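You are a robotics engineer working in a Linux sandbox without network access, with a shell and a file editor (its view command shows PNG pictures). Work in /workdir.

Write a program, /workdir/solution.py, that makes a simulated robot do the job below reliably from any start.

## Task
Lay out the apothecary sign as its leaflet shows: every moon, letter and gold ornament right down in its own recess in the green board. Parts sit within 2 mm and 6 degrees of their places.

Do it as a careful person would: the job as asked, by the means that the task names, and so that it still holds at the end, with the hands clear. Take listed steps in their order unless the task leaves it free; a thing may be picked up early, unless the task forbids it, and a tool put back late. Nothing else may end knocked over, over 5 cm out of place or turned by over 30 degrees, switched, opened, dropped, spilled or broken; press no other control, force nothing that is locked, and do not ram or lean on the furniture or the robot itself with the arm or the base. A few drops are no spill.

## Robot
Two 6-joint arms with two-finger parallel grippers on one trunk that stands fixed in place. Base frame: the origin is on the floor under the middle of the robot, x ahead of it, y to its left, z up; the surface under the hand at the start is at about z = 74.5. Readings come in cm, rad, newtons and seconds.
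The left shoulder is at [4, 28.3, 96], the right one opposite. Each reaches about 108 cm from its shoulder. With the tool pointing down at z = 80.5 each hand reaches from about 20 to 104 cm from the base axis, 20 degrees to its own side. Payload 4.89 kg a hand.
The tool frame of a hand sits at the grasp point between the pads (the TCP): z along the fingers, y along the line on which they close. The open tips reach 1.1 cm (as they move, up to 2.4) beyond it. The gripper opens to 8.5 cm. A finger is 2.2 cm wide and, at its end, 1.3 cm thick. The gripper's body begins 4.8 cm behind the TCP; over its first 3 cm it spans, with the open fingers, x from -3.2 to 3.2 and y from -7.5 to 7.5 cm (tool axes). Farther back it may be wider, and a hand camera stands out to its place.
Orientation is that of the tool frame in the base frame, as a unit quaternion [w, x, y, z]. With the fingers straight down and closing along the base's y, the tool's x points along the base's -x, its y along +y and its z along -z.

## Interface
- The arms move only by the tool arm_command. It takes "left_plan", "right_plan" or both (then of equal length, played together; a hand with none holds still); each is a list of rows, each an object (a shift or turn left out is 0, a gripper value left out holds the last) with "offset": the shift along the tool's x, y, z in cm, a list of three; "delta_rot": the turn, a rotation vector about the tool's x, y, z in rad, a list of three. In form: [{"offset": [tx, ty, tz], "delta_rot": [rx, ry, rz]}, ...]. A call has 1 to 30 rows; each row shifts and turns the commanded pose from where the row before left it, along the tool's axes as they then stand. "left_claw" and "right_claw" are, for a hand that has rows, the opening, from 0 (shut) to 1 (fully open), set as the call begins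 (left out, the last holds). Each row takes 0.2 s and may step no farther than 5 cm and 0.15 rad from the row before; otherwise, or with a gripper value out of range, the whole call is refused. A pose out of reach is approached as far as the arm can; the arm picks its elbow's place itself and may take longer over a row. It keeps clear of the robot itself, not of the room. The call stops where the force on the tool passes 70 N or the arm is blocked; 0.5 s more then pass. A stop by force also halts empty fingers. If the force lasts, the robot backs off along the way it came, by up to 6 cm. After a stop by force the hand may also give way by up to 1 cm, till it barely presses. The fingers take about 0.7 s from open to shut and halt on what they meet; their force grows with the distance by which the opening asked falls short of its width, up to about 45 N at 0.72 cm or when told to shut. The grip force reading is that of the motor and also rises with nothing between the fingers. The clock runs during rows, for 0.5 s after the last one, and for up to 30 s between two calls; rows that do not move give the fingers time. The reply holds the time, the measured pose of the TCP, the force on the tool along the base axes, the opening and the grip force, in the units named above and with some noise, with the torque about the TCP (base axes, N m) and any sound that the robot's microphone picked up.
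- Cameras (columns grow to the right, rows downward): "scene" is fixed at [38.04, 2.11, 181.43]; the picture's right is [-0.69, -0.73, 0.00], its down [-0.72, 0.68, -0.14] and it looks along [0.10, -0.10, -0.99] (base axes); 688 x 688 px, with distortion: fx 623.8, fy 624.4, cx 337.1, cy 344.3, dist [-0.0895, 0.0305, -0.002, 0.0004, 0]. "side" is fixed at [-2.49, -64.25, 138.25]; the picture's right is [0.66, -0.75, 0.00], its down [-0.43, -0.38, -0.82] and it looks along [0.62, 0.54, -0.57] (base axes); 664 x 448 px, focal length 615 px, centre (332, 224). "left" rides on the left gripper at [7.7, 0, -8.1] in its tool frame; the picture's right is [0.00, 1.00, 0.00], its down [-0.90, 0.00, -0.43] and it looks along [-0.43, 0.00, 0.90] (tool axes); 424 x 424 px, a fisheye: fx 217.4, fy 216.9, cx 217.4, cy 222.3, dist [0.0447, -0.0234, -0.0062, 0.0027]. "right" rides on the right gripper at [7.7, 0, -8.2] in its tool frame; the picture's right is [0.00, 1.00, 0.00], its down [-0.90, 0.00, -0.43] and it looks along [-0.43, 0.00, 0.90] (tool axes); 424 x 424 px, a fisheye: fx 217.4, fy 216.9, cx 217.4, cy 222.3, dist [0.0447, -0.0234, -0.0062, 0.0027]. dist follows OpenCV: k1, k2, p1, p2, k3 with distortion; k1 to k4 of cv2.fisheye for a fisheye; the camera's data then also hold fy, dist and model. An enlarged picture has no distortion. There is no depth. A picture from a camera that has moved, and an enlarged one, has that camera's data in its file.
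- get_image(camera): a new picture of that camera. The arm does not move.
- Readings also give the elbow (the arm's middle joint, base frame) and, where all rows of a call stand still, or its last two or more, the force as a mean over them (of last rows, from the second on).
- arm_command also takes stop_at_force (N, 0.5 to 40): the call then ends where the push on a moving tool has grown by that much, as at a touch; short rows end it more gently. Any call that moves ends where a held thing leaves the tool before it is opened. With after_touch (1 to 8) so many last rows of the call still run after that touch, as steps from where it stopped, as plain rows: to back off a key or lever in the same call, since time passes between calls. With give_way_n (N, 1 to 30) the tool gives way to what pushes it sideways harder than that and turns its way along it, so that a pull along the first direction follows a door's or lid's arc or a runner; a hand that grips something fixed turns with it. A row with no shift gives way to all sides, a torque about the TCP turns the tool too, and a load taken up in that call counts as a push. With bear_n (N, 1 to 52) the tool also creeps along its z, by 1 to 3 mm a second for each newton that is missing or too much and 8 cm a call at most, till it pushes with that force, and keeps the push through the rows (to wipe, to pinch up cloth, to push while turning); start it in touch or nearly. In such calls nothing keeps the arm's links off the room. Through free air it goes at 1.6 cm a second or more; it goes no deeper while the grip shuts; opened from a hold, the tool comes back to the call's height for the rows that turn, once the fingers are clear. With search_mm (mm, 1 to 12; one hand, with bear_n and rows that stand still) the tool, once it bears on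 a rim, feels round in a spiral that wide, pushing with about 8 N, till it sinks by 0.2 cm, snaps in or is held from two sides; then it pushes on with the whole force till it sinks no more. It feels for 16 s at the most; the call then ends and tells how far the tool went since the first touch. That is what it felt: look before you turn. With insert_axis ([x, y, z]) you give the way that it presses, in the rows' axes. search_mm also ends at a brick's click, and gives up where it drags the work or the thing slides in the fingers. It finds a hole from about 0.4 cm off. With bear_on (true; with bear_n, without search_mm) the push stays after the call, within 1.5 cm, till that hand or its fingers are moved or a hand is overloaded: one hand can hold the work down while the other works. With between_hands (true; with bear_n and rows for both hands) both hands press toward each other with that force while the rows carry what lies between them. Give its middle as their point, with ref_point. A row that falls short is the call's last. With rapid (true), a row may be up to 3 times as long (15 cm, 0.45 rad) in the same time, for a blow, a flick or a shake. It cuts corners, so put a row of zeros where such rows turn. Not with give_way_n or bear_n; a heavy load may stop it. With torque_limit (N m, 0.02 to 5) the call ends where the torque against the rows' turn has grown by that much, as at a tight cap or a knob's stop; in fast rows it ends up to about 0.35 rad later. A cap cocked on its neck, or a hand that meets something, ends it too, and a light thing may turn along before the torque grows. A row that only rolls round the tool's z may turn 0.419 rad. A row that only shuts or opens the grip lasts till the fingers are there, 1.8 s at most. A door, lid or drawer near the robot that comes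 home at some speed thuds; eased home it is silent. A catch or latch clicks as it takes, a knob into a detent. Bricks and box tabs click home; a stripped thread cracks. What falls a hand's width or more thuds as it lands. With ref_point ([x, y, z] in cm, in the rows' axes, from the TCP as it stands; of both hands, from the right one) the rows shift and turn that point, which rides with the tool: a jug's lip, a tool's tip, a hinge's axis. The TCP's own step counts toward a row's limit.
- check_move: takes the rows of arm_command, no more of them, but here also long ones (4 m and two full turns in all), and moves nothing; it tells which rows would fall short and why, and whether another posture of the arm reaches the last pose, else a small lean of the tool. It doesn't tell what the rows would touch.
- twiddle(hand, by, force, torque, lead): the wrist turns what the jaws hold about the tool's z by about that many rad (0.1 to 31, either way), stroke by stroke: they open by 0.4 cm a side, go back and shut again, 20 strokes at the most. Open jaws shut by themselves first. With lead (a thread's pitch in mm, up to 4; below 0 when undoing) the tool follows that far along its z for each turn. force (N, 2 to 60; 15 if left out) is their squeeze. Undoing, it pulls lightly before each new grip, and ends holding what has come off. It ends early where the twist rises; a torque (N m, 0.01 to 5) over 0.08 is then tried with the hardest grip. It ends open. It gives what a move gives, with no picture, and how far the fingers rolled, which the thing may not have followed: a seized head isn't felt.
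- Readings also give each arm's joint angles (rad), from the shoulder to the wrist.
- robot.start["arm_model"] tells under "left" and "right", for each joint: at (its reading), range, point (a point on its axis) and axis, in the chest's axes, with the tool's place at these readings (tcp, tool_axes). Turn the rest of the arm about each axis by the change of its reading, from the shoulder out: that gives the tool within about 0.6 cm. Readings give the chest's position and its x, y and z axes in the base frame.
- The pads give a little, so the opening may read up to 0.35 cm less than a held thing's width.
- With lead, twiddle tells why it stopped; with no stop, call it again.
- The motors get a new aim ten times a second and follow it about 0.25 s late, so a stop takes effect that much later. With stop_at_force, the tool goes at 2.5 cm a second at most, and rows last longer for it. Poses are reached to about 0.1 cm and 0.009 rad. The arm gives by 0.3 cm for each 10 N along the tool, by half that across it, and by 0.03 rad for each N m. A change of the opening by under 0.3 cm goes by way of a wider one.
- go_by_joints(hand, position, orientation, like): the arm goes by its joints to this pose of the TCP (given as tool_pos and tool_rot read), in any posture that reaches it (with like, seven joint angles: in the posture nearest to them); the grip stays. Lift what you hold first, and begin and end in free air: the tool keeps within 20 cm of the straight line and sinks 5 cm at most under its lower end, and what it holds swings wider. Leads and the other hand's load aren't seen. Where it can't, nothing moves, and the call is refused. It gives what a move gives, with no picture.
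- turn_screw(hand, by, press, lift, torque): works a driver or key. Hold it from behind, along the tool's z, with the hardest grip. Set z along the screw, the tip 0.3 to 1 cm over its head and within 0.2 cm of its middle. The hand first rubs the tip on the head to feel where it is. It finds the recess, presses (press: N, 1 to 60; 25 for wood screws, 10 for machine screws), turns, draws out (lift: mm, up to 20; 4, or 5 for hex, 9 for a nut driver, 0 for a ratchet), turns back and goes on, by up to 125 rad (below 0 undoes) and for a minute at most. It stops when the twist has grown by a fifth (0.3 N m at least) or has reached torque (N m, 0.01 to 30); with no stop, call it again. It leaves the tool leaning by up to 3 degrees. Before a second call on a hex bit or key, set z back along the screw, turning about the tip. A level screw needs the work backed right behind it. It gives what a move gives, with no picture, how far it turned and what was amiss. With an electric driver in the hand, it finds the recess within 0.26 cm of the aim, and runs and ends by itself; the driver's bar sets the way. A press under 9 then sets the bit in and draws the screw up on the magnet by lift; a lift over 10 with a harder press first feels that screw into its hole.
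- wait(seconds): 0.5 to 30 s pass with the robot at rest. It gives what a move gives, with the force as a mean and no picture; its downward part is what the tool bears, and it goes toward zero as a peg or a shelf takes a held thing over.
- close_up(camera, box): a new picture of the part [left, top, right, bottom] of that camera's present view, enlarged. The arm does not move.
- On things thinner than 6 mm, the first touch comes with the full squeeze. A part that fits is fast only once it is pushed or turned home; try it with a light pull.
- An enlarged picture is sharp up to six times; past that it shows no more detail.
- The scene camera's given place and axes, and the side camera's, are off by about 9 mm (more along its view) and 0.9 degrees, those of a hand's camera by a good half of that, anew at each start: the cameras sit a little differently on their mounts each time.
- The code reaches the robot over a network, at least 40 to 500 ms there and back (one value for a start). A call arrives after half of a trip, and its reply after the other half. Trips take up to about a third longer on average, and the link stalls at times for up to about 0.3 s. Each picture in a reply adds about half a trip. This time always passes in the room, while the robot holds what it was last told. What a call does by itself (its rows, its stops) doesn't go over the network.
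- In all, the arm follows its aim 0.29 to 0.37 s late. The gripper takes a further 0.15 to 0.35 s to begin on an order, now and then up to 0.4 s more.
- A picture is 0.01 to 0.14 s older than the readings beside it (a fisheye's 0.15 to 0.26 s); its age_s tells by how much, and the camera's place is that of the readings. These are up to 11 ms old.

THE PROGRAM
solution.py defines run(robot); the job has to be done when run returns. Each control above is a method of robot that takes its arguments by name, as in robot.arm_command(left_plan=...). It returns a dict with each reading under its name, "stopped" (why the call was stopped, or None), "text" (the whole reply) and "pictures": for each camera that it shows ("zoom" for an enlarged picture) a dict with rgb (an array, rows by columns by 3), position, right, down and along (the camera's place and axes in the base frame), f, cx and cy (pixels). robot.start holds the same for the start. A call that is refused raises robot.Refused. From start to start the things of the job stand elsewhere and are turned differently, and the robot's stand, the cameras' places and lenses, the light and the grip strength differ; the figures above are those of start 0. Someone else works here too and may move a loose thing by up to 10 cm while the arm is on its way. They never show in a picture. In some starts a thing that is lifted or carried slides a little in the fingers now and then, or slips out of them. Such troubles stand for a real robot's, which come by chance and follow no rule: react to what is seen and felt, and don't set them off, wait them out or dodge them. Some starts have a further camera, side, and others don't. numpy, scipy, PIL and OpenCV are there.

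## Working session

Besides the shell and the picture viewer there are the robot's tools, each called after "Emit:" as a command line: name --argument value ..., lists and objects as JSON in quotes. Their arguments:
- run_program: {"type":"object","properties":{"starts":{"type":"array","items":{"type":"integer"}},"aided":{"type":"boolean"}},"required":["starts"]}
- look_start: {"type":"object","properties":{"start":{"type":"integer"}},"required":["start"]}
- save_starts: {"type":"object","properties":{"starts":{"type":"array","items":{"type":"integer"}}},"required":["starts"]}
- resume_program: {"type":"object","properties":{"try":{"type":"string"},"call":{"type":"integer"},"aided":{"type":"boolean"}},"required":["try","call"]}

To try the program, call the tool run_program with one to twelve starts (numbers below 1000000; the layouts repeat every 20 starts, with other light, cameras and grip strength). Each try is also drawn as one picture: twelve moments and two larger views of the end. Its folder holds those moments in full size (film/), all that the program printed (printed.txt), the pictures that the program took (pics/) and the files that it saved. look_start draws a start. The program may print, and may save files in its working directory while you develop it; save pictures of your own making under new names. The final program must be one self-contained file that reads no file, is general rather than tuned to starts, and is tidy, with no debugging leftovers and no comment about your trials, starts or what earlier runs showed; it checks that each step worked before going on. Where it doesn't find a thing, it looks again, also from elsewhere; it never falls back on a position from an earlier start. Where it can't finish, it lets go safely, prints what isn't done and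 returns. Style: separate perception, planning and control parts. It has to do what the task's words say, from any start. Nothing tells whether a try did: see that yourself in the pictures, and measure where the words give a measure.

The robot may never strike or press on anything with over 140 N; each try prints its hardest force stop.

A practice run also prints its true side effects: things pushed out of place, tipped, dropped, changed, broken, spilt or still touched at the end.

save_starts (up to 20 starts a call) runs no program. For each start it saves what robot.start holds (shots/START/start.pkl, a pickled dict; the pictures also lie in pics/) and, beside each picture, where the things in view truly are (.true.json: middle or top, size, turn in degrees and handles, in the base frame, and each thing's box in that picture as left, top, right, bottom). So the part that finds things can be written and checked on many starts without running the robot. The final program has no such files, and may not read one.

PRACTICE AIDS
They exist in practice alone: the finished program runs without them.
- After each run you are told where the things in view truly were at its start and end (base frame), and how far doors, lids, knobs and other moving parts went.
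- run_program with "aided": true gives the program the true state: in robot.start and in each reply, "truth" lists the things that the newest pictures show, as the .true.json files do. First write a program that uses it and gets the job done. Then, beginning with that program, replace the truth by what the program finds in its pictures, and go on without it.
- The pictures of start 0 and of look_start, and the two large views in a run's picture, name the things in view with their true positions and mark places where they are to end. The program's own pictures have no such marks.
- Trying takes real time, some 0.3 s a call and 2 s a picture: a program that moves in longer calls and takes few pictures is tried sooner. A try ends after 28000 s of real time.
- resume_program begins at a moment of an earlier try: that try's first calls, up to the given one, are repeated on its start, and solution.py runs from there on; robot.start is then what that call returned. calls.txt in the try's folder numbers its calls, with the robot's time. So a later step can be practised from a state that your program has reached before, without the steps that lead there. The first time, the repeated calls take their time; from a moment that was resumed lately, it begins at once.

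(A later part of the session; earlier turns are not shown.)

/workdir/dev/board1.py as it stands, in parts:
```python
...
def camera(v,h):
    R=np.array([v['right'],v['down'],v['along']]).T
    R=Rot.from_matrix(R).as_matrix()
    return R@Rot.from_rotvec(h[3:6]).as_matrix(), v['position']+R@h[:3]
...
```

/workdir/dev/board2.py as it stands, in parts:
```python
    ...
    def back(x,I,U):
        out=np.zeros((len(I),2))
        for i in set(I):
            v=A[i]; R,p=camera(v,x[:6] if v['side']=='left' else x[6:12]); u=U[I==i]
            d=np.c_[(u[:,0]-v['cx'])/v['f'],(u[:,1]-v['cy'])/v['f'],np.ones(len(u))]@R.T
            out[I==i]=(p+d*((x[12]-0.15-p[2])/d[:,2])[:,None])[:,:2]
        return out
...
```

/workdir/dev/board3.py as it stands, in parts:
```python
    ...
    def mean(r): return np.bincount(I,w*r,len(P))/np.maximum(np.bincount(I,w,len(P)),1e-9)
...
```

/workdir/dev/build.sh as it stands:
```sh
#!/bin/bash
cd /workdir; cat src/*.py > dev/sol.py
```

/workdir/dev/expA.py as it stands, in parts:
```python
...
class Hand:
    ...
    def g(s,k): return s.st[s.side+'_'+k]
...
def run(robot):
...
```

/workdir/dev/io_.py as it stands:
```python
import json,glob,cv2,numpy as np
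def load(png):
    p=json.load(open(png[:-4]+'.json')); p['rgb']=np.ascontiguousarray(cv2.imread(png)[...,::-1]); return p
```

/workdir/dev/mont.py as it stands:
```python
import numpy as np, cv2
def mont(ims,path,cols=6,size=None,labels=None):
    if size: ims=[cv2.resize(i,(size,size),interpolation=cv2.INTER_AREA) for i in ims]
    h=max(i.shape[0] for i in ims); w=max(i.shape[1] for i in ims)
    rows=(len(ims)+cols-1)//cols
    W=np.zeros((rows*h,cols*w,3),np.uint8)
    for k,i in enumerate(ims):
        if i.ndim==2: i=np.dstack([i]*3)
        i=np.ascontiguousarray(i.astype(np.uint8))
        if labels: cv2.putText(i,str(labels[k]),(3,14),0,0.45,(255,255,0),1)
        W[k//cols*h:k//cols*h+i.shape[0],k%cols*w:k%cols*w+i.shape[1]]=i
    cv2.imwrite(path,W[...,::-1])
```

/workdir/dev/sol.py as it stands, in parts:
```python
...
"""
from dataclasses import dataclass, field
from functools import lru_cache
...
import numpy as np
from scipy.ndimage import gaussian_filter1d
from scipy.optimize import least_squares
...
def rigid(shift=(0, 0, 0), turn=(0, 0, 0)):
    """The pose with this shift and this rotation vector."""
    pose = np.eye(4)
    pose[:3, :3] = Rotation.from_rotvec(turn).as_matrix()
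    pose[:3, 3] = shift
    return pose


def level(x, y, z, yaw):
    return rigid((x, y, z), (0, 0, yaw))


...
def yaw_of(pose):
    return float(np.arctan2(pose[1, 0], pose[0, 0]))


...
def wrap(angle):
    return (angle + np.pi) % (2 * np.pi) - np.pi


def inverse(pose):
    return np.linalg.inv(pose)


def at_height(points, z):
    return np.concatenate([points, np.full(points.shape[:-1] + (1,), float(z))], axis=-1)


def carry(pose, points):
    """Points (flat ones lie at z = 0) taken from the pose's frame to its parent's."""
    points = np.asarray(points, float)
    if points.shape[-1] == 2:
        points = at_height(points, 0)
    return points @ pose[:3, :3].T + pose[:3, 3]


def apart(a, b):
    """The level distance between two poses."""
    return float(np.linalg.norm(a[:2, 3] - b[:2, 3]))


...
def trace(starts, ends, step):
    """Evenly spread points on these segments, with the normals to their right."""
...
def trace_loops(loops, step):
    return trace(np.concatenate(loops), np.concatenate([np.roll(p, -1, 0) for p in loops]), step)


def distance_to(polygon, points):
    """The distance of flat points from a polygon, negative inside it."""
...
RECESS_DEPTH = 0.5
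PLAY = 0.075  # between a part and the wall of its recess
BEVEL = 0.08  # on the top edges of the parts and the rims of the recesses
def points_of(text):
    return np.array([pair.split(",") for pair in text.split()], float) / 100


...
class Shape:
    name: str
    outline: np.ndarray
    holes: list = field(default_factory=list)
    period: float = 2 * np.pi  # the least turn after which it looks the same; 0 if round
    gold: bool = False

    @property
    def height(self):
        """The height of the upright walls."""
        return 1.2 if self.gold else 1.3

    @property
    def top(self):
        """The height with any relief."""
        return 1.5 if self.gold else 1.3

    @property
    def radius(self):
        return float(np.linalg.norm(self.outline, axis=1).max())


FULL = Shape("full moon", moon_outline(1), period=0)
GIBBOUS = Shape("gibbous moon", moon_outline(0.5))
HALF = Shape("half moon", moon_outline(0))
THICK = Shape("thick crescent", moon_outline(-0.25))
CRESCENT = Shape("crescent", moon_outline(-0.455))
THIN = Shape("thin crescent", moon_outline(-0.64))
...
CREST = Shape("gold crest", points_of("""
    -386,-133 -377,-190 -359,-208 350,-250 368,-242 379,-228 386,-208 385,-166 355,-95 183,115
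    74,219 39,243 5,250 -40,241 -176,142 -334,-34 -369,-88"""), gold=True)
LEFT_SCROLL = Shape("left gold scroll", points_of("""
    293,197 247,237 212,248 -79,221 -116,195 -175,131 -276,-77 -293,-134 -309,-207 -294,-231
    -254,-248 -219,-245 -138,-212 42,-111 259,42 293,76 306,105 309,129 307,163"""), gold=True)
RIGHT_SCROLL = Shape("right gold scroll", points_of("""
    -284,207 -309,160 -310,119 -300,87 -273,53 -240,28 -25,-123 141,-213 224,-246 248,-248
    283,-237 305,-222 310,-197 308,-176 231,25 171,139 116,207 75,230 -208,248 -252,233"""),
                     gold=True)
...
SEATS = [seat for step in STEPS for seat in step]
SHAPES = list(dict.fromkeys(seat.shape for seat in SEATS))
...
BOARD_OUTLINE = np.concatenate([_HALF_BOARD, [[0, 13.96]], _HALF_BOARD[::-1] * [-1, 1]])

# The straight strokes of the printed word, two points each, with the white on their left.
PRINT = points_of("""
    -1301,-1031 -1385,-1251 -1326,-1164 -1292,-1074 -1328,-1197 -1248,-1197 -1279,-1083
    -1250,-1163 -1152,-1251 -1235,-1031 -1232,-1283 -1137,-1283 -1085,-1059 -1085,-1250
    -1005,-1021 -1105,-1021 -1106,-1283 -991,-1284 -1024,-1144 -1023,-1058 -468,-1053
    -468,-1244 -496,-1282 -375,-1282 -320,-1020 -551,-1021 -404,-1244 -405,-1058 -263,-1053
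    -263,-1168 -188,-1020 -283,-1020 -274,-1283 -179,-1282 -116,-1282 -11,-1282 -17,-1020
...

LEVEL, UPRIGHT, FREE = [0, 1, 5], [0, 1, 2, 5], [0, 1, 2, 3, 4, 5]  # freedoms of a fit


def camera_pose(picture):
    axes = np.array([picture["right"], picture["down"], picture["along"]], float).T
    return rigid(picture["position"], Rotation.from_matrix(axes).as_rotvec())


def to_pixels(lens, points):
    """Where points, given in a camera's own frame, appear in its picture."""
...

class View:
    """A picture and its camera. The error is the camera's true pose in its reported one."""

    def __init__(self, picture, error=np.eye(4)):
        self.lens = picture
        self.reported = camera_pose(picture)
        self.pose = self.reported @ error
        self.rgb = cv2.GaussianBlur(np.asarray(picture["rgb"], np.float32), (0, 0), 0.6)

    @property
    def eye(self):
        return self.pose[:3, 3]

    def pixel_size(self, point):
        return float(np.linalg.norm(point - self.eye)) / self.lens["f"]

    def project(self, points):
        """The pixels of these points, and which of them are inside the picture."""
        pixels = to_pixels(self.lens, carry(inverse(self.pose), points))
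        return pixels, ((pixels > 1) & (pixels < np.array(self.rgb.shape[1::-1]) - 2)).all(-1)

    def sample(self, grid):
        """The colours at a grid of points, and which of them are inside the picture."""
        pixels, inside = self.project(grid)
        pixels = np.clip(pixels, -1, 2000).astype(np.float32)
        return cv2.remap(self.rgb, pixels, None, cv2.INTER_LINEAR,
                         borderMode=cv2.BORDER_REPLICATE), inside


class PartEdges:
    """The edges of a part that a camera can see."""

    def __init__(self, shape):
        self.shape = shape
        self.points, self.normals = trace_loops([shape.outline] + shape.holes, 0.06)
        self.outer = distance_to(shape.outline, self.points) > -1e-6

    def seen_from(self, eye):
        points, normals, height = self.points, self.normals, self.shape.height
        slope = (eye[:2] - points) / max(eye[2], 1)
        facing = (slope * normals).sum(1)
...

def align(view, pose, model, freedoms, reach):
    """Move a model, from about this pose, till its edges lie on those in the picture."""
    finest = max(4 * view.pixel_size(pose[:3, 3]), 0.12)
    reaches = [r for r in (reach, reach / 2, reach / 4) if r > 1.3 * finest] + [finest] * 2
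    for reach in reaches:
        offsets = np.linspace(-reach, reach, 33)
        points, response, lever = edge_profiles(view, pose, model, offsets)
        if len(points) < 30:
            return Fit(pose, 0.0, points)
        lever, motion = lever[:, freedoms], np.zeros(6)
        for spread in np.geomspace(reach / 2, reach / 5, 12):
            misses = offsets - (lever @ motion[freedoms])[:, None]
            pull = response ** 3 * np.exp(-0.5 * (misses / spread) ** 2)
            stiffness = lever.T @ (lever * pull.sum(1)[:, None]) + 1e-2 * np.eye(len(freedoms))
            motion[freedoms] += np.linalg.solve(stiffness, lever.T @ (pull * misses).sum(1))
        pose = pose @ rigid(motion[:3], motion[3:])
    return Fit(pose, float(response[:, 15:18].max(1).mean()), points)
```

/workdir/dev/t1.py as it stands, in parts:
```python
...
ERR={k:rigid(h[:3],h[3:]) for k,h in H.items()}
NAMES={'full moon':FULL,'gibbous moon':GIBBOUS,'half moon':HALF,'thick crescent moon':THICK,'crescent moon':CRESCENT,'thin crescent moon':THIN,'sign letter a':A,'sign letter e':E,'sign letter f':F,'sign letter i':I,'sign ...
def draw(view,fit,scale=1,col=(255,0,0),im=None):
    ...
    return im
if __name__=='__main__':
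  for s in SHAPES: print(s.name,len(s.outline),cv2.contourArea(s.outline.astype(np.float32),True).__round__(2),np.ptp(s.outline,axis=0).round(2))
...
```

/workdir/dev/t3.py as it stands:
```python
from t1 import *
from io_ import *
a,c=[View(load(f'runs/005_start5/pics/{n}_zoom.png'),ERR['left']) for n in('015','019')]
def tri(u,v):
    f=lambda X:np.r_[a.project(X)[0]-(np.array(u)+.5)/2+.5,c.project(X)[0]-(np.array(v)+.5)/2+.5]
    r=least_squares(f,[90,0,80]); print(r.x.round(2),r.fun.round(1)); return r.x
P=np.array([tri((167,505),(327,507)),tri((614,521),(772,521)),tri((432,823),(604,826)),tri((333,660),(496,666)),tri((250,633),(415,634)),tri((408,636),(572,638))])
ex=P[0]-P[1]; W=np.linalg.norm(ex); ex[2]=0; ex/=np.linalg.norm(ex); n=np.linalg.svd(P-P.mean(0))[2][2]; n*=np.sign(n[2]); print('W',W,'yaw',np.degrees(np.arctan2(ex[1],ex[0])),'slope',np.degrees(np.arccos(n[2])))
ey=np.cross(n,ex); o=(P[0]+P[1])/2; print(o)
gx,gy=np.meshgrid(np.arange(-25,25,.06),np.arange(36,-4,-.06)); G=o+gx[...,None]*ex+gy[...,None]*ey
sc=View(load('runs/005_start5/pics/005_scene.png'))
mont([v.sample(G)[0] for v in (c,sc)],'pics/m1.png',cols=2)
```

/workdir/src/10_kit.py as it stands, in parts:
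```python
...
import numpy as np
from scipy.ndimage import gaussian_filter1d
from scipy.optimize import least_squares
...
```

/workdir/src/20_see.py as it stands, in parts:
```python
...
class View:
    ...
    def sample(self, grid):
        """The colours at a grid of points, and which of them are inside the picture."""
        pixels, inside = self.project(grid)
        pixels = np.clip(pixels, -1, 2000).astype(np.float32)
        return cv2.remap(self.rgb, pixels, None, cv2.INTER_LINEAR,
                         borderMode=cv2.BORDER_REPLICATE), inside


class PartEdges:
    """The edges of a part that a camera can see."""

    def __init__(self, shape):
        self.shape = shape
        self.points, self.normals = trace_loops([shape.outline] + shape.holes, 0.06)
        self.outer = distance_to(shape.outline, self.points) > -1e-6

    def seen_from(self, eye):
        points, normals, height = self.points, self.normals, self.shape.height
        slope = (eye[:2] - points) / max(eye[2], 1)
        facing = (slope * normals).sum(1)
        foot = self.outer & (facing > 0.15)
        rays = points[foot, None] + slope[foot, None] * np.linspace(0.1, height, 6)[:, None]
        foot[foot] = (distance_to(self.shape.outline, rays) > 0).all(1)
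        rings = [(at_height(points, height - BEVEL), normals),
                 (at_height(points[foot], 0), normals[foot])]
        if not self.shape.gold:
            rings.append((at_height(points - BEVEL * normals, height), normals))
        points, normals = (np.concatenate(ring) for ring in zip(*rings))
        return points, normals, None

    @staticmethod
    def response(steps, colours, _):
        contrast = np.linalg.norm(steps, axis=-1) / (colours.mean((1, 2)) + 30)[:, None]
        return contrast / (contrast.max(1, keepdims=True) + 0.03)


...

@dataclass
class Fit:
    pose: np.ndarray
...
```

View /workdir/pics/m1.png

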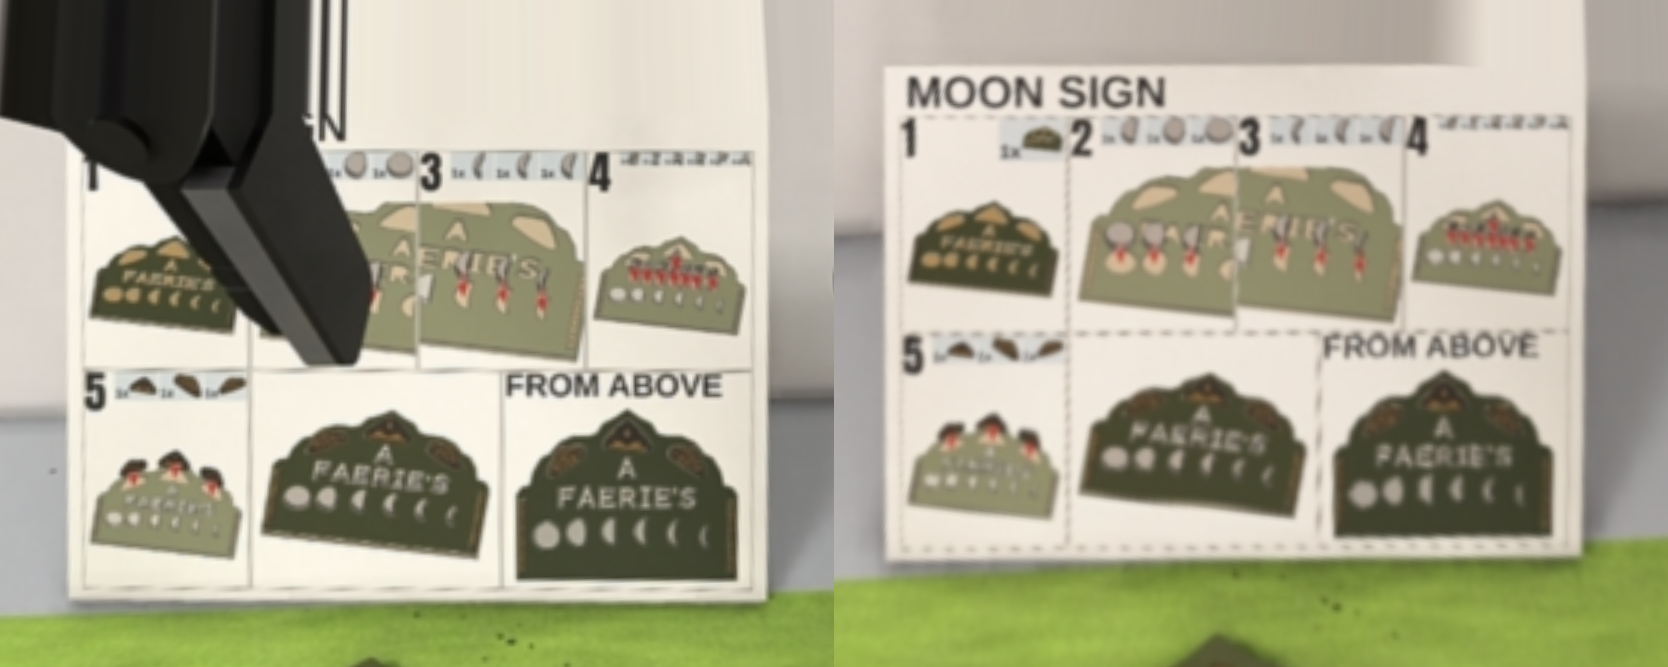

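```bash
cd /workdir && cat >> dev/t3.py <<'E'
gx,gy=np.meshgrid(np.arange(-20.95,21,.1)-0.95,np.arange(29.95,0,-.1)+2.4); G=o+gx[...,None]*ex+gy[...,None]*ey
im=sc.sample(G)[0].mean(2); s=cv2.resize(im,(28,20),interpolation=cv2.INTER_AREA); s=(s-s.min())/(np.percentile(s,90)-s.min())
for r in s: print(''.join('#+.'[int(x>0.36)+int(x>0.78)] for x in r))
E
python3 dev/t3.py | tail -20
python3 - <<'E'
import re
p='/workdir/src/20_see.py'
s=open(p).read()
i=s.index('class PartEdges:'); j=s.index('@dataclass\nclass Fit:')
print(len(s),i,j)
E
```

```text
....+..+.++.................
.+++++.++++.................
......++.+.+.++.+.+.++......
.....+++......+......+......
............+++++++.........
.........+++++++++++....+...
..+##+..+++++++++++++.++++..
.######.+++++++++++++++++#+.
.######.+++++++++++++++++++.
.....++.+++++++++++++....++.
..................+++.......
+++++++..........+++++++++..
............+.........+.....
.........+####+.....+###+...
..+++...+#######...#######..
..++++..#########.########+.
.++++++.########+.#########.
.++++++.+++#####+.#########.
..................#########.
..................++++++++++
6911 2468 4784
```

```bash
cd /workdir && python3 - <<'E'
p='/workdir/src/20_see.py'
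s=open(p).read()
head=s[:s.index('class View:')]
new=head+'''class View:
    """A picture and its camera. The error is the camera's true pose in its reported one."""

    def __init__(self, picture, error=np.eye(4)):
        self.lens = picture
        self.reported = camera_pose(picture)
        self.pose = self.reported @ error
        self.rgb = cv2.GaussianBlur(np.asarray(picture["rgb"], np.float32), (0, 0), 0.6)
        self.usable = np.pad(np.ones(np.array(self.rgb.shape[:2]) - 4, np.uint8), 2)

    @property
    def eye(self):
        return self.pose[:3, 3]

    def pixel_size(self, point):
        return float(np.linalg.norm(point - self.eye)) / self.lens["f"]

    def project(self, points):
        pixels = to_pixels(self.lens, carry(inverse(self.pose), points))
        return np.clip(pixels, -1e4, 1e4).astype(np.float32)

    def ignore(self, points):
        """Leave out what is hidden by the body that these points span."""
        cv2.fillConvexPoly(self.usable, cv2.convexHull(self.project(points).astype(np.int32)), 0)

    def sample(self, grid):
        """The colours at a grid of points, and which of the points are seen."""
        pixels = self.project(grid)
        return (cv2.remap(self.rgb, pixels, None, cv2.INTER_LINEAR, borderMode=cv2.BORDER_REPLICATE),
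                cv2.remap(self.usable, pixels, None, cv2.INTER_NEAREST) > 0)

    def flatten(self, pose, half, cell):
        """The same on a square in the pose's x-y plane: columns along x and rows along y."""
        count = 2 * round(half / cell) + 1
        fine = int(np.clip(round(cell / self.pixel_size(pose[:3, 3]) / 1.5), 1, 4))
        marks = (np.arange(count * fine) - (count * fine - 1) / 2) * cell / fine
        colours, seen = self.sample(carry(pose, np.stack(np.meshgrid(marks, marks), -1)))
        return (cv2.resize(colours, (count, count), interpolation=cv2.INTER_AREA),
                seen.reshape(count, fine, count, fine).all((1, 3)))


def excess(colours, first, second):
    """By what share one colour channel passes another; shade hardly changes that."""
    a, b = colours[..., first], colours[..., second]
    return (a - b) / (a + b + 12)


def ramp(values, low, high):
    return np.clip((values - low) / (high - low), 0, 1)


# ---- Exact poses, by laying a model's edges on those of a picture ---------------------
# A model gives its edges as seen from an eye, and the tones that change across them, in
# units of the least change that counts. A single tone has to fall in the normal's direction.


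class PartEdges:
    """The top edges of a part, and its foot where that shows."""

    def __init__(self, shape):
        self.shape = shape
        self.points, self.normals = trace_loops([shape.outline] + shape.holes, 0.06)
        self.outer = distance_to(shape.outline, self.points) > -1e-6

    def seen_from(self, eye):
        points, normals, height = self.points, self.normals, self.shape.height
        slope = (eye[:2] - points) / max(eye[2], 1)
        facing = (slope * normals).sum(1)
        foot = self.outer & (facing > 0.15)
        rays = points[foot, None] + slope[foot, None] * np.linspace(0.1, height, 6)[:, None]
        foot[foot] = (distance_to(self.shape.outline, rays) > 0).all(1)
        rings = [(at_height(points[foot], 0), normals[foot])]
        if self.shape.gold:
            clear = facing > -0.3  # the relief hides the far edge
            rings.append((at_height(points[clear], height - BEVEL), normals[clear]))
        else:
            rings.append((at_height(points, height - BEVEL), normals))
            rings.append((at_height(points - BEVEL * normals, height), normals))
        points, normals = (np.concatenate(ring) for ring in zip(*rings))
        return points, normals, None

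    def tones(self, colours, _):
        if self.shape.gold:
            return excess(colours, RED, GREEN) / 0.008
        return colours / (0.03 * colours.mean((1, 2), keepdims=True) + 0.9)


class BoardEdges:
    """The outline, the printed word and the borders of the wooden floors of empty recesses."""
    WOOD, WHITE, DARK = np.array([[1 / 2, -1 / 2, 0], [1 / 15] * 3, [-1 / 8] * 3])

    def __init__(self, empty=SEATS):
        loops = [seat.shape.outline + [seat.x, seat.y] for seat in empty]
        self.rims = trace_loops(loops, 0.15) if loops else (np.zeros((0, 2)),) * 2
        self.print = trace(PRINT[:, 0], PRINT[:, 1], 0.1)
        self.outline = trace_loops([BOARD_OUTLINE], 0.25)

    def seen_from(self, eye):
        rims, normals = self.rims
        wall_shows = ((eye[:2] - rims) * normals).sum(1) < 0
        far = ((eye[:2] - self.outline[0]) * self.outline[1]).sum(1) < 0
        groups = [
            (np.c_[rims + PLAY * normals, np.where(wall_shows, -RECESS_DEPTH, -BEVEL)], normals),
            (at_height(self.print[0], 0), self.print[1]),
            (at_height(self.outline[0][far], -BEVEL), self.outline[1][far])]
        colour = np.repeat([self.WOOD, self.WHITE, self.DARK], [len(g[0]) for g in groups], 0)
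        return (*(np.concatenate(column) for column in zip(*groups)), colour)

    @staticmethod
    def tones(colours, colour):
        return (colours * colour[:, None]).sum(-1)


@dataclass
class Fit:
    pose: np.ndarray
    quality: float  # how well the picture's edges lie on the model's, 0 to 1
    points: np.ndarray  # the model's edge points in view, in its own frame


def edge_profiles(view, pose, model, offsets):
    """How strong the picture's edges are across the model's, and how a motion moves those."""
    eye = carry(inverse(pose), view.eye)
    points, normals, kind = model.seen_from(eye)
    across = at_height(normals, 0)
    colours, seen = view.sample(carry(pose, points[:, None] + offsets[:, None] * across[:, None]))
    pixels = (offsets[1] - offsets[0]) / view.pixel_size(carry(pose, points.mean(0)))
    steps = gaussian_filter1d(model.tones(colours, kind), max(0.7, 0.5 / pixels), axis=1, order=1)
    steps = np.linalg.norm(steps, axis=-1) if steps.ndim == 3 else np.maximum(-steps, 0)
    response = steps / (steps.max(1, keepdims=True) + min(pixels, 1))
    rays = points - eye
    across[:, 2] = -(across * rays).sum(1) / rays[:, 2]
    lever = np.c_[across, np.cross(points, across)]
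    seen = seen.all(1)
    return points[seen], response[seen], lever[seen]


'''+s[s.index('def align('):]
new=new.replace("# freedoms of a fit\n","# freedoms of a fit\nRED, GREEN, BLUE = range(3)\n")
open(p,'w').write(new)

p='/workdir/src/10_kit.py'
s=open(p).read()
s=s.rstrip()+'''

# The leaflet is a card that leans back. Its frame is on the table under the middle of its
# lower edge, with y to the back. Its print is given coarsely, from dark (#) to white (.).
LEAFLET_FACE = rigid((0, 0, 0.6), (np.radians(60), 0, 0))
LEAFLET_WIDTH, LEAFLET_HEIGHT = 42.0, 29.7
LEAFLET_PRINT = """
    ....+..+.++.................  .+++++.++++.................  ......++.+.+.++.+.+.++......
    .....+++......+......+......  ............+++++++.........  .........+++++++++++....+...
    ..+##+..+++++++++++++.++++..  .######.+++++++++++++++++#+.  .######.+++++++++++++++++++.
    .....++.+++++++++++++....++.  ..................+++.......  +++++++..........+++++++++..
    ............+.........+.....  .........+####+.....+###+...  ..+++...+#######...#######..
    ..++++..#########.########+.  .++++++.########+.#########.  .++++++.+++#####+.#########.
    ..................#########.  ..................+++++++++.""".split()
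'''
open(p,'w').write(s)
E
cat > src/30_find.py <<'E'

# ---- Finding things without a first guess ---------------------------------------------


def sweep(picture, stencil_at, yaws):
    """Slide a stencil over a picture at each yaw; gives each place's best score and yaw."""
    stencils = [stencil_at(yaw) for yaw in yaws]
    margin = len(stencils[0]) // 2
    padded = cv2.copyMakeBorder(picture, *[margin] * 4, cv2.BORDER_CONSTANT)
    scores = np.array([cv2.matchTemplate(padded, stencil, cv2.TM_CCORR) for stencil in stencils])
    return scores.max(0), np.asarray(yaws)[scores.argmax(0)]


def pose_in(frame, cell, scores, yaws, index):
    """The pose that a cell of a sweep stands for."""
    row, column = (np.array(index) - len(scores) // 2) * cell
    return frame @ level(column, row, 0, yaws[tuple(index)])


def paint(polygons, yaw, half, cell):
    """How much of each cell of a square the turned polygons cover."""
    count = 2 * round(half / cell) + 1
    canvas = np.zeros((4 * count,) * 2, np.uint8)
    turned = [carry(level(0, 0, 0, yaw), p)[:, :2] * 4 / cell + 2 * count - 0.5 for p in polygons]
    cv2.fillPoly(canvas, [np.round(p * 16).astype(np.int32) for p in turned], 255, shift=4)
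    return cv2.resize(canvas, (count, count), interpolation=cv2.INTER_AREA) / np.float32(255)


def find_board(view, around, half, empty):
    """The board, anywhere in a square about a pose on the level of its top; None if unseen."""
    cell = 0.4
    frame = level(*around[:3, 3], 0)

    def relief(shades, seen):
        seen = seen.astype(np.float32)
        mean = cv2.GaussianBlur(shades * seen, (0, 0), 6) / (cv2.GaussianBlur(seen, (0, 0), 6) + 1e-3)
        return cv2.GaussianBlur(np.clip(shades - mean, -0.5, 0.5) * seen, (0, 0), 1)

    def stencil_at(yaw):
        light = [seat.shape.outline + [seat.x, seat.y] for seat in SEATS] + [PRINT_FIELD]
        shades = 0.7 * (paint(light, yaw, 27, cell) - paint([BOARD_OUTLINE], yaw, 27, cell))
        return relief(shades, np.ones_like(shades))

    colours, seen = view.flatten(frame, half, cell)
    picture = relief(np.log(colours.mean(-1) + 10), seen)
    scores, yaws = sweep(picture, stencil_at, np.radians(np.arange(0, 360, 4)))
    guess = pose_in(frame, cell, scores, yaws, np.unravel_index(scores.argmax(), scores.shape))
    fit = align(view, guess, BoardEdges(empty), LEVEL, 1.2)
    return fit


def part_cues(colours, seen, gold):
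    """For each cell: its edge (as a doubled angle), the edge's strength, and a wrong colour."""
    red, yellow = excess(colours, RED, GREEN), excess(colours, GREEN, BLUE)
    if gold:
        tones = red[..., None] / 0.02
        wrong = 1 - ramp(red, 0.02, 0.08) * ramp(yellow, 0.2, 0.35)
    else:
        tones = np.log(colours + 20) / 0.035
        wrong = np.maximum(ramp(np.hypot(red, yellow), 0.1, 0.2), ramp(-colours.mean(-1), -80, -50))
    down, across = np.gradient(tones, axis=(0, 1))
    doubled = ((across + 1j * down) ** 2).sum(-1)
    energy = (across ** 2 + down ** 2).sum(-1)
    edge = doubled / (energy + 1) * seen
    return np.dstack([edge.real, edge.imag, np.abs(edge) * (not gold), wrong]).astype(np.float32)


@lru_cache(None)
def part_stencil(shape, yaw, cell):
    """Weights for those cues: edges along the outline, and a plain face of the right colour."""
    loops = [shape.outline] + shape.holes
    face = paint(loops, yaw, shape.radius + 2 * cell, cell)
    down, across = np.gradient(cv2.GaussianBlur(face, (0, 0), 0.6))
    edge = (across + 1j * down) ** 2
    core = cv2.distanceTransform(np.uint8(face > 0.5), cv2.DIST_L2, 5) > 2.5 + BEVEL / cell
    edge /= np.abs(edge).sum()
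    return np.dstack([edge.real, edge.imag, -0.5 * core / max(core.sum(), 10),
                      -0.5 * face / face.sum()]).astype(np.float32)


@dataclass(eq=False)
class Part:
    shape: Shape
    pose: np.ndarray
    likeness: float = 1.0  # how much of its outline the picture bears out, up to 1

    @property
    def merit(self):
        """Ranks rival readings of a spot: a longer outline borne out as well is the better."""
        return (self.likeness - 0.35) * self.shape.perimeter ** 0.5

    def outline(self, step=0.25):
        return carry(self.pose, trace_loops([self.shape.outline], step)[0])

    def overlaps(self, other):
        if apart(self.pose, other.pose) > self.shape.radius + other.shape.radius:
            return False
        points = carry(inverse(other.pose), self.outline())[:, :2]
        return apart(self.pose, other.pose) < 1 or distance_to(other.shape.outline, points).min() < 0


def inspect(view, shape, guess, reach, freedoms=LEVEL):
    """The part of this shape that fits the picture best near a guess."""
    pose = align(view, guess, PartEdges(shape), freedoms, reach).pose
    cell = max(0.05, round(view.pixel_size(pose[:3, 3]), 2))
    top = pose @ rigid((0, 0, shape.height - BEVEL))
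    cues = part_cues(*view.flatten(top, shape.radius + 2 * cell, cell), shape.gold)
    return Part(shape, pose, float((cues * part_stencil(shape, 0, cell)).sum()))


def find_parts(view, frame, half, shapes=SHAPES):
    """All that could be parts standing on the frame's level, in a square about it."""
    cell = 0.15
    flat = view.flatten(frame @ rigid((0, 0, 1.2)), half + 4, cell)
    cues = {gold: cv2.GaussianBlur(part_cues(*flat, gold), (0, 0), 0.6) for gold in (False, True)}
    sweeps = {}
    for shape in shapes:
        yaws = np.arange(0, shape.period or 0.1, 0.35 / shape.radius)
        sweeps[shape] = sweep(cues[shape.gold], lambda yaw: part_stencil(shape, yaw, cell), yaws)
    rival = maximum_filter(np.max([scores for scores, _ in sweeps.values()], 0), round(2 / cell))
    parts = []
    for shape, (scores, yaws) in sweeps.items():
        peaks = (scores == maximum_filter(scores, round(2 / cell))) & (scores > 0.3)
        for index in np.argwhere(peaks & (scores > 0.75 * rival)):
            guess = pose_in(frame, cell, scores, yaws, index)
            if np.abs((inverse(frame) @ guess)[:2, 3]).max() < half + 1:
                parts.append(inspect(view, shape, guess, 0.3))
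                parts[-1].coarse = scores[tuple(index)]
                if shape is S:
                    parts.append(inspect(view, shape, guess @ level(0, 0, 0, np.pi), 0.3))
                    parts[-1].coarse = scores[tuple(index)]
    return parts


def sort_out(candidates, wanted, least=0.45):
    """The best readings that do not overlap, with no more of a shape than are wanted."""
    wanted, parts = list(wanted), []
    for part in sorted(candidates, key=lambda part: -part.merit):
        if part.likeness > least and part.shape in wanted and not any(map(part.overlaps, parts)):
            wanted.remove(part.shape)
            parts.append(part)
    return parts


def find_leaflet(view, table):
    """The leaflet's pose, found by its print, or None."""
    shades = np.array([["#+.".index(mark) for mark in row] for row in LEAFLET_PRINT], float)
    rows, columns = (np.indices(shades.shape) + 0.5).reshape(2, -1)
    spots = carry(LEAFLET_FACE, np.c_[(columns / shades.shape[1] - 0.5) * LEAFLET_WIDTH,
                                      (1 - rows / shades.shape[0]) * LEAFLET_HEIGHT])
    shades = (shades.ravel() - shades.mean()) / shades.std()
    blurred = copy(view)
    blurred.rgb = cv2.GaussianBlur(view.rgb, (0, 0), 0.6 / view.pixel_size(np.array([80, 0, table])))

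    def best_of(xs, ys, yaws):
        places = np.stack(np.meshgrid(xs, ys, [table]), -1).reshape(-1, 3)
        found = []
        for yaw in yaws:
            colours, seen = blurred.sample(places[:, None] + carry(level(0, 0, 0, yaw), spots))
            light = colours.mean(-1)
            light = seen * (light - (light * seen).sum(1, keepdims=True) / (seen.sum(1)[:, None] + 1))
            scores = (light * shades).mean(1) / (light.std(1) + 3)
            found.append((scores.max(), *places[scores.argmax(), :2], yaw))
        return max(found)

    _, x, y, yaw = best_of(np.arange(55, 110, 2), np.arange(-45, 46, 2), np.arange(-2.3, -0.8, 0.1))
    steps = np.linspace(-1, 1, 13)
    score, x, y, yaw = best_of(x + 2 * steps, y + 2 * steps, yaw + 0.1 * steps)
    print('leaflet', round(score,2), round(x,1), round(y,1), round(np.degrees(yaw),1))
    return level(x, y, table, yaw) if score > 0.45 else None
E
python3 - <<'E'
p='/workdir/src/10_kit.py'
s=open(p).read()
s=s.replace("from dataclasses import","from copy import copy\nfrom dataclasses import").replace("import gaussian_filter1d","import gaussian_filter1d, maximum_filter")
s=s.replace('''.max())


FULL''','''.max())

    @property
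    def perimeter(self):
        return sum(cv2.arcLength(np.float32(loop), True) for loop in [self.outline] + self.holes)


FULL''')
s=s.replace('''# The straight strokes of the printed word, two points each, with the white on their left.
''','''# The printed word: its field, and its straight edges (two points each, white on their left).
PRINT_FIELD = points_of("-1400,-1280 1400,-1280 1400,-1020 -1400,-1020")
''')
open(p,'w').write(s)
E
cat > dev/t4.py <<'E'
import sys; sys.path.insert(0,'dev')
from sol import *
from mont import *
from io_ import *
import time,pickle
NAMES={'full moon':FULL,'gibbous moon':GIBBOUS,'half moon':HALF,'thick crescent moon':THICK,'crescent moon':CRESCENT,'thin crescent moon':THIN,'sign letter a':A,'sign letter e':E,'sign letter f':F,'sign letter i':I,'sign letter r':R,'sign letter s':S,'gold scroll':LEFT_SCROLL}
def truth(s):
    T={}
    for f in glob.glob(f'shots/{s%20}/pics/*.true.json'):
        for t in json.load(open(f))['things']: T[(t['name'],tuple(t['centre']))]=t
    return list(T.values())
if __name__=='__main__':
  for s in map(int,sys.argv[1:]):
    fs=sorted(glob.glob(f'runs/006_start{s}/pics/*.png')); sc=View(load([f for f in fs if 'scene' in f][-1])); zs=[View(load(f)) for f in fs if 'zoom' in f]
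    T=truth(s); tb=[t for t in T if 'board' in t['name']][0]
    t0=time.time(); b=find_board(sc,level(60,0,75.6,0),45,SEATS); t1=time.time()
    print(s,'board',b.pose[:2,3].round(1),round(np.degrees(yaw_of(b.pose)),1),round(b.quality,2),tb['centre'],tb['yaw'],round(t1-t0,1))
    find_leaflet(sc,74.5); t2=time.time()
    C=[]
    for v,(x,y) in zip(zs,[(x,y) for x in(45,79) for y in(-45,-15,15,45)]): C+=find_parts(v,level(x,y,74.5,0),17)
    corr=level(*tb['centre'][:2],75.6,np.radians(tb['yaw']))@inverse(b.pose)
    P=sort_out(C,[s.shape for s in SEATS]); t3=time.time()
    out=[]
    for p in P:
        q=corr@p.pose; t=min(T,key=lambda t:np.linalg.norm(q[:2,3]-t['centre'][:2])); d=np.linalg.norm(q[:2,3]-t['centre'][:2])
        ok=NAMES.get(t['name']) is p.shape and d<2.5 and (p.shape.period==0 or abs(wrap((yaw_of(q)-np.radians(t['yaw']))*2*np.pi/p.shape.period))<.3)
        riv=max([c for c in C if c.overlaps(p) and (c.shape is not p.shape or abs(wrap(yaw_of(c.pose)-yaw_of(p.pose)))>1)],key=lambda c:c.merit,default=None)
        out.append(f"{'' if ok else '??' if p.shape in(CREST,RIGHT_SCROLL) else 'BAD '}{p.shape.name.replace('letter ','')[:7]} {p.coarse:.2f}/{p.likeness:.2f}"+(f"<{riv.shape.name.replace('letter ','')[:5]} {riv.merit/p.merit:.2f}>" if riv and riv.merit>.75*p.merit else ''))
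    rest=max([c for c in C if not any(map(c.overlaps,P))],key=lambda c:c.likeness,default=None)
    print('  ',len(C),len(P),round(t2-t1,1),round(t3-t2,1),'; '.join(out),'| rest',rest and (rest.shape.name,round(rest.likeness,2),rest.pose[:2,3].round()))
E
dev/build.sh; python3 dev/t4.py 5 2
```

```text
Still running in the background as job /tmp/bash_jobs.1000/4bf44450d30b (pid 1982).
```

```bash
cat /tmp/bash_jobs.1000/4bf44450d30b/stdout /tmp/bash_jobs.1000/4bf44450d30b/stderr; top -bn1 | head -12; which py-spy
```

```text
5 board [68.7 -1.8] -89.4 0.67 [66.6, -2.5, 75.2] -90.0 1.6
leaflet 0.88 88.0 -3.0 -92.6
   246 17 4.2 280.9 E 0.80/0.94<F 0.78>; R 0.77/0.94; full mo 0.88/0.96; E 0.76/0.88<F 0.83>; F 0.72/0.93; S 0.75/0.92<S 0.85>; gibbous 0.88/0.96; A 0.61/0.91; A 0.59/0.90; thick c 0.83/0.95; half mo 0.76/0.92; I 0.72/0.89; crescen 0.80/0.93; thin cr 0.72/0.89; ??gold cr 0.68/0.61; ??right g 0.72/0.63; left go 0.66/0.59 | rest ('half moon', 0.45, array([ 49., -30.]))
2 board [67.  -6.4] -91.0 0.72 [67.1, -7.6, 75.2] -91.0 1.5
leaflet 0.87 88.0 -5.7 -91.7
   278 17 4.0 284.6 E 0.82/0.94<F 0.78>; E 0.71/0.93<F 0.77>; R 0.70/0.93; ??gold cr 0.79/0.84; full mo 0.84/0.93; F 0.71/0.92; A 0.65/0.93; S 0.70/0.89<S 0.79>; gibbous 0.82/0.93; A 0.63/0.89; left go 0.73/0.83; thick c 0.82/0.94; half mo 0.79/0.91; I 0.59/0.88; crescen 0.73/0.90; thin cr 0.79/0.91; ??right g 0.69/0.71 | rest ('half moon', 0.48, array([96., -1.]))
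top - 08:48:39 up  1:10,  0 users,  load average: 0.81, 0.87, 0.58
Tasks: 73 total, 1 running, 72 sleep, 0 d-sleep, 0 stopped, 0 zombie
%Cpu(s):  0.0 us,  2.3 sy,  0.0 ni, 93.2 id,  2.3 wa,  0.0 hi,  0.0 si,  2.3 st 
MiB Mem :   3987.3 total,   3592.6 free,    349.8 used,    262.7 buff/cache     
MiB Swap:      0.0 total,      0.0 free,      0.0 used.   3637.5 avail Mem 

  PID USER      PR  NI    VIRT    RES    SHR S  %CPU  %MEM     TIME+ COMMAND
    1 root      10 -10   67000  12516   9632 S   4.9   0.3   0:30.18 process_a+
 2112 agent     20   0    8484   5572   3316 R   4.9   0.1   0:00.02 top
    2 root      20   0       0      0      0 S   0.0   0.0   0:00.00 kthreadd
    3 root      20   0       0      0      0 S   0.0   0.0   0:00.00 pool_work+
    4 root       0 -20       0      0      0 I   0.0   0.0   0:00.00 kworker/R+which: no py-spy in (/usr/local/sbin:/usr/local/bin:/usr/sbin:/usr/bin:/sbin:/bin)
```

```bash
cd /workdir && cat > dev/p1.py <<'E'
from t4 import *
import cProfile,pstats
fs=sorted(glob.glob(f'runs/006_start5/pics/*.png')); zs=[View(load(f)) for f in fs if 'zoom' in f]
cProfile.run("find_parts(zs[3],level(45,45,74.5,0),17)",'/tmp/p'); pstats.Stats('/tmp/p').sort_stats('tottime').print_stats(6)
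print(cv2.getNumThreads())
E
timeout 200 python3 dev/p1.py | tail -16
```

```text
         137027 function calls in 38.644 seconds

   Ordered by: internal time
   List reduced from 218 to 6 due to restriction <6>

   ncalls  tottime  percall  cumtime  percall filename:lineno(function)
      619   35.227    0.057   35.227    0.057 {matchTemplate}
       15    0.796    0.053    0.796    0.053 {method 'argmax' of 'numpy.ndarray' objects}
       33    0.329    0.010    1.209    0.037 /workdir/dev/sol.py:420(align)
     6379    0.309    0.000    0.309    0.000 {method 'reduce' of 'numpy.ufunc' objects}
      594    0.230    0.000    0.230    0.000 {built-in method numpy.array}
     1039    0.146    0.000    0.175    0.000 /workdir/dev/sol.py:57(carry)


2
```

```bash
cd /workdir && python3 - <<'E'
p='/workdir/src/30_find.py'
s=open(p).read()
i=s.index('def sweep('); j=s.index('def pose_in(')
s=s[:i]+'''def sweep(picture, stencil_at, yaws):
    """Slide a stencil over a picture at each yaw; gives each place's best score and yaw."""
    count, margin = len(picture), len(stencil_at(yaws[0])) // 2
    size = fft.next_fast_len(count + margin, True)

    def spectrum(square):
        channels = np.moveaxis(np.atleast_3d(square), 2, 0).astype(np.float32, order="C")
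        return fft.fft(fft.rfft(channels, size, axis=2), size, axis=1)

    whole = spectrum(picture)
    best, best_yaw = np.full((count, count), -np.inf, np.float32), np.zeros((count, count))
    for yaw in yaws:
        scores = fft.irfft2((whole * spectrum(stencil_at(yaw)[::-1, ::-1])).sum(0), (size, size))
        scores = scores[margin:margin + count, margin:margin + count]
        best_yaw[scores > best] = yaw
        np.maximum(best, scores, out=best)
    return best, best_yaw


'''+s[j:]
s=s.replace("    cell = 0.15\n","    cell = 0.18\n").replace("0.35 / shape.radius","0.4 / shape.radius")
open(p,'w').write(s)
p='/workdir/src/10_kit.py'
s=open(p).read()
s=s.replace("from scipy.ndimage","from scipy import fft\nfrom scipy.ndimage")
open(p,'w').write(s)
E
dev/build.sh; timeout 200 python3 dev/p1.py | tail -12; (timeout 500 python3 dev/t4.py 0 1 3 4 > /tmp/a.txt &  timeout 500 python3 dev/t4.py 6 7 8 9 > /tmp/b.txt; wait); cat /tmp/a.txt /tmp/b.txt
```

```text
   List reduced from 255 to 6 due to restriction <6>

   ncalls  tottime  percall  cumtime  percall filename:lineno(function)
      555    0.977    0.002    0.977    0.002 {built-in method scipy.fft._pocketfft.pypocketfft.c2c}
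      540    0.544    0.001    0.544    0.001 {built-in method scipy.fft._pocketfft.pypocketfft.c2r}
       15    0.482    0.032    3.664    0.244 /workdir/dev/sol.py:443(sweep)
     6790    0.433    0.000    0.433    0.000 {method 'reduce' of 'numpy.ufunc' objects}
       36    0.350    0.010    1.273    0.035 /workdir/dev/sol.py:421(align)
      555    0.174    0.000    0.175    0.000 {built-in method scipy.fft._pocketfft.pypocketfft.r2c}


2
0 board [61.5 -9.1] -90.2 0.76 [61.2, -7.5, 75.2] -90.0 1.5
leaflet 0.88 81.3 -9.7 -89.8
   280 17 5.4 37.8 E 0.62/0.93<F 0.79>; E 0.73/0.91<F 0.77>; R 0.71/0.93; S 0.70/0.91<S 0.76>; F 0.74/0.91; full mo 0.80/0.93; A 0.70/0.91; ??right g 0.72/0.84; A 0.57/0.89; I 0.62/0.92; gibbous 0.75/0.89; thick c 0.71/0.91; half mo 0.71/0.88; crescen 0.64/0.88; thin cr 0.74/0.89; ??gold cr 0.74/0.58; left go 0.69/0.50 | rest ('half moon', 0.45, array([82.,  8.]))
1 board [64.4 -1.8] -91.5 0.81 [64.9, -2.5, 75.2] -91.0 1.3
leaflet 0.89 82.0 -4.0 -92.6
   277 17 5.1 38.4 E 0.78/0.94<F 0.79>; E 0.71/0.92<F 0.79>; R 0.68/0.91; F 0.72/0.92; S 0.70/0.90<S 0.83>; A 0.62/0.91; full mo 0.79/0.90; A 0.44/0.90; gibbous 0.81/0.92; I 0.61/0.91; thick c 0.76/0.92; half mo 0.72/0.89; ??right g 0.73/0.77; left go 0.70/0.77; crescen 0.65/0.88; thin cr 0.66/0.87; ??gold cr 0.75/0.57 | rest ('half moon', 0.43, array([42.,  1.]))
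3 board [57.1 -1.2] -90.2 0.76 [56.2, -2.5, 75.2] -90.0 1.2
leaflet 0.86 76.3 -8.3 -84.0
   294 17 4.7 37.8 E 0.69/0.94<F 0.80>; E 0.66/0.93<F 0.79>; R 0.75/0.92; S 0.72/0.94; F 0.73/0.93; full mo 0.77/0.92; A 0.56/0.91; A 0.74/0.91; gibbous 0.78/0.93; I 0.61/0.93; ??gold cr 0.59/0.76; half mo 0.74/0.88; left go 0.65/0.77; crescen 0.68/0.90; thick c 0.65/0.83; thin cr 0.72/0.87; ??right g 0.57/0.62 | rest ('half moon', 0.48, array([83., 14.]))
4 board [57.6  3.6] -89.9 0.72 [56.2, 2.5, 75.2] -90.0 1.2
leaflet 0.87 77.3 2.7 -87.9
   303 17 4.8 40.9 E 0.68/0.90<F 0.77>; R 0.67/0.92; E 0.70/0.87<F 0.78>; S 0.68/0.89; F 0.71/0.90; gibbous 0.81/0.92; full mo 0.79/0.88; A 0.58/0.88; A 0.61/0.84; I 0.59/0.87; thick c 0.67/0.88; crescen 0.70/0.88; thin cr 0.71/0.86; left go 0.73/0.70; half mo 0.66/0.77; ??right g 0.70/0.60; ??gold cr 0.71/0.56 | rest ('half moon', 0.42, array([78., 18.]))
6 board [49.4  4.1] -91.1 0.77 [50.3, 4.9, 75.2] -91.0 1.3
leaflet 0.89 68.0 8.3 -93.6
   407 17 5.4 42.3 E 0.68/0.93<F 0.79>; E 0.76/0.93<F 0.79>; R 0.73/0.92; F 0.69/0.93; S 0.75/0.91<S 0.83>; full mo 0.76/0.93; gibbous 0.82/0.95; A 0.66/0.90; A 0.62/0.87; I 0.58/0.89; thick c 0.68/0.92; ??right g 0.68/0.79; ??gold cr 0.75/0.74; half mo 0.65/0.87; crescen 0.64/0.90; thin cr 0.66/0.88; left go 0.68/0.48 | rest ('half moon', 0.45, array([ 31., -10.]))
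7 board [ 56.7 -13.2] 1.2 0.73 [57.1, -11.8, 75.2] 1.0 1.5
leaflet 0.87 77.3 -9.0 -89.8
   282 16 4.6 38.5 E 0.74/0.92<F 0.79>; E 0.72/0.91<F 0.80>; R 0.73/0.92; S 0.74/0.92<S 0.77>; F 0.73/0.93; A 0.61/0.91; full mo 0.76/0.91; gibbous 0.83/0.94; A 0.60/0.91; ??right g 0.71/0.82; left go 0.72/0.81; I 0.62/0.89; thick c 0.73/0.92; half mo 0.78/0.89; crescen 0.69/0.92; thin cr 0.67/0.86 | rest ('half moon', 0.41, array([78.,  9.]))
8 board [53.7  3.2] -90.6 0.75 [53.7, 1.5, 75.2] -90.0 1.4
leaflet 0.87 73.7 5.3 -91.7
   363 16 4.6 40.7 E 0.78/0.95<F 0.79>; E 0.74/0.92<F 0.79>; R 0.67/0.92; S 0.73/0.93<S 0.78>; F 0.64/0.93; full mo 0.79/0.94; A 0.58/0.92; A 0.65/0.92; I 0.49/0.94; gibbous 0.79/0.91; left go 0.75/0.81; half mo 0.75/0.92; thick c 0.69/0.88; crescen 0.62/0.90; thin cr 0.62/0.88; ??gold cr 0.79/0.56 | rest ('half moon', 0.49, array([89., 17.]))
9 board [68.8  1.3] -89.8 0.73 [69.0, 2.7, 75.2] -90.0 1.3
leaflet 0.86 86.0 -7.0 -85.9
   335 17 5.1 38.8 E 0.64/0.95<F 0.80>; E 0.64/0.90<F 0.79>; S 0.74/0.92; R 0.68/0.90; full mo 0.80/0.92; F 0.72/0.90; gibbous 0.83/0.94; A 0.58/0.90; A 0.59/0.89; half mo 0.75/0.92; I 0.55/0.89; thick c 0.70/0.89; crescen 0.63/0.90; left go 0.64/0.77; ??gold cr 0.65/0.71; thin cr 0.74/0.90; ??right g 0.56/0.69 | rest ('thick crescent', 0.47, array([93., 15.]))
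```

```bash
cd /workdir && cat > dev/t5.py <<'E'
from t4 import *
GS=[CREST,LEFT_SCROLL,RIGHT_SCROLL]
def draw(view,pose,model,scale=1,col=(255,0,0),im=None):
    if im is None: im=cv2.resize(np.asarray(view.lens['rgb']),None,fx=scale,fy=scale,interpolation=cv2.INTER_CUBIC)
    pts=model.seen_from(carry(inverse(pose),view.eye))[0]; uv=view.project(carry(pose,pts))
    for u in np.round((uv+.5)*scale-.5).astype(int):
        if 0<=u[0]<im.shape[1] and 0<=u[1]<im.shape[0]: im[u[1],u[0]]=col
    return im
def crop(view,im,pose,scale,half):
    u=((view.project(pose[:3,3]+[0,0,.6])+.5)*scale); return cv2.getRectSubPix(im,(2*half,2*half),(float(u[0]),float(u[1])))
if __name__=='__main__':
  ims=[];lab=[]
  for s in map(int,sys.argv[1:]):
    fs=sorted(glob.glob(f'runs/006_start{s}/pics/*.png')); zs=[View(load(f)) for f in fs if 'zoom' in f]; C=[]
    for v,(x,y) in zip(zs,[(x,y) for x in(45,79) for y in(-45,-15,15,45)]):
        for c in find_parts(v,level(x,y,74.5,0),17,GS): c.v=v; C.append(c)
    for p in sort_out(C,GS,0.0):
        ims.append(crop(p.v,draw(p.v,p.pose,PartEdges(p.shape),2.5,(255,0,255)),p.pose,2.5,150)); lab.append(f'{s} {p.shape.name} {p.likeness:.2f}')
        print(lab[-1],[(c.shape.name[:6],round(c.likeness,2)) for c in C if c.overlaps(p)])
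  mont(ims,'pics/m1.png',cols=6,labels=lab)
E
python3 dev/t5.py 0 6 7 8
```

```text
0 right gold scroll 0.84 [('left g', 0.53), ('right ', 0.84), ('left g', 0.53), ('right ', 0.84)]
0 gold crest 0.58 [('gold c', 0.58), ('left g', 0.05)]
0 left gold scroll 0.50 [('left g', 0.5), ('right ', 0.44)]
6 right gold scroll 0.79 [('left g', 0.55), ('right ', 0.79)]
6 gold crest 0.74 [('gold c', 0.74), ('left g', 0.32)]
6 left gold scroll 0.48 [('left g', 0.46), ('right ', 0.32), ('left g', 0.48), ('right ', 0.33)]
7 right gold scroll 0.82 [('left g', 0.59), ('right ', 0.82)]
7 left gold scroll 0.81 [('left g', 0.81), ('right ', 0.59)]
7 gold crest 0.33 [('gold c', 0.33)]
8 left gold scroll 0.81 [('left g', 0.81), ('right ', 0.59)]
8 gold crest 0.56 [('gold c', 0.56), ('right ', 0.36), ('right ', 0.17), ('gold c', 0.54), ('right ', 0.35)]
8 right gold scroll 0.45 [('left g', 0.44), ('right ', 0.45)]
```

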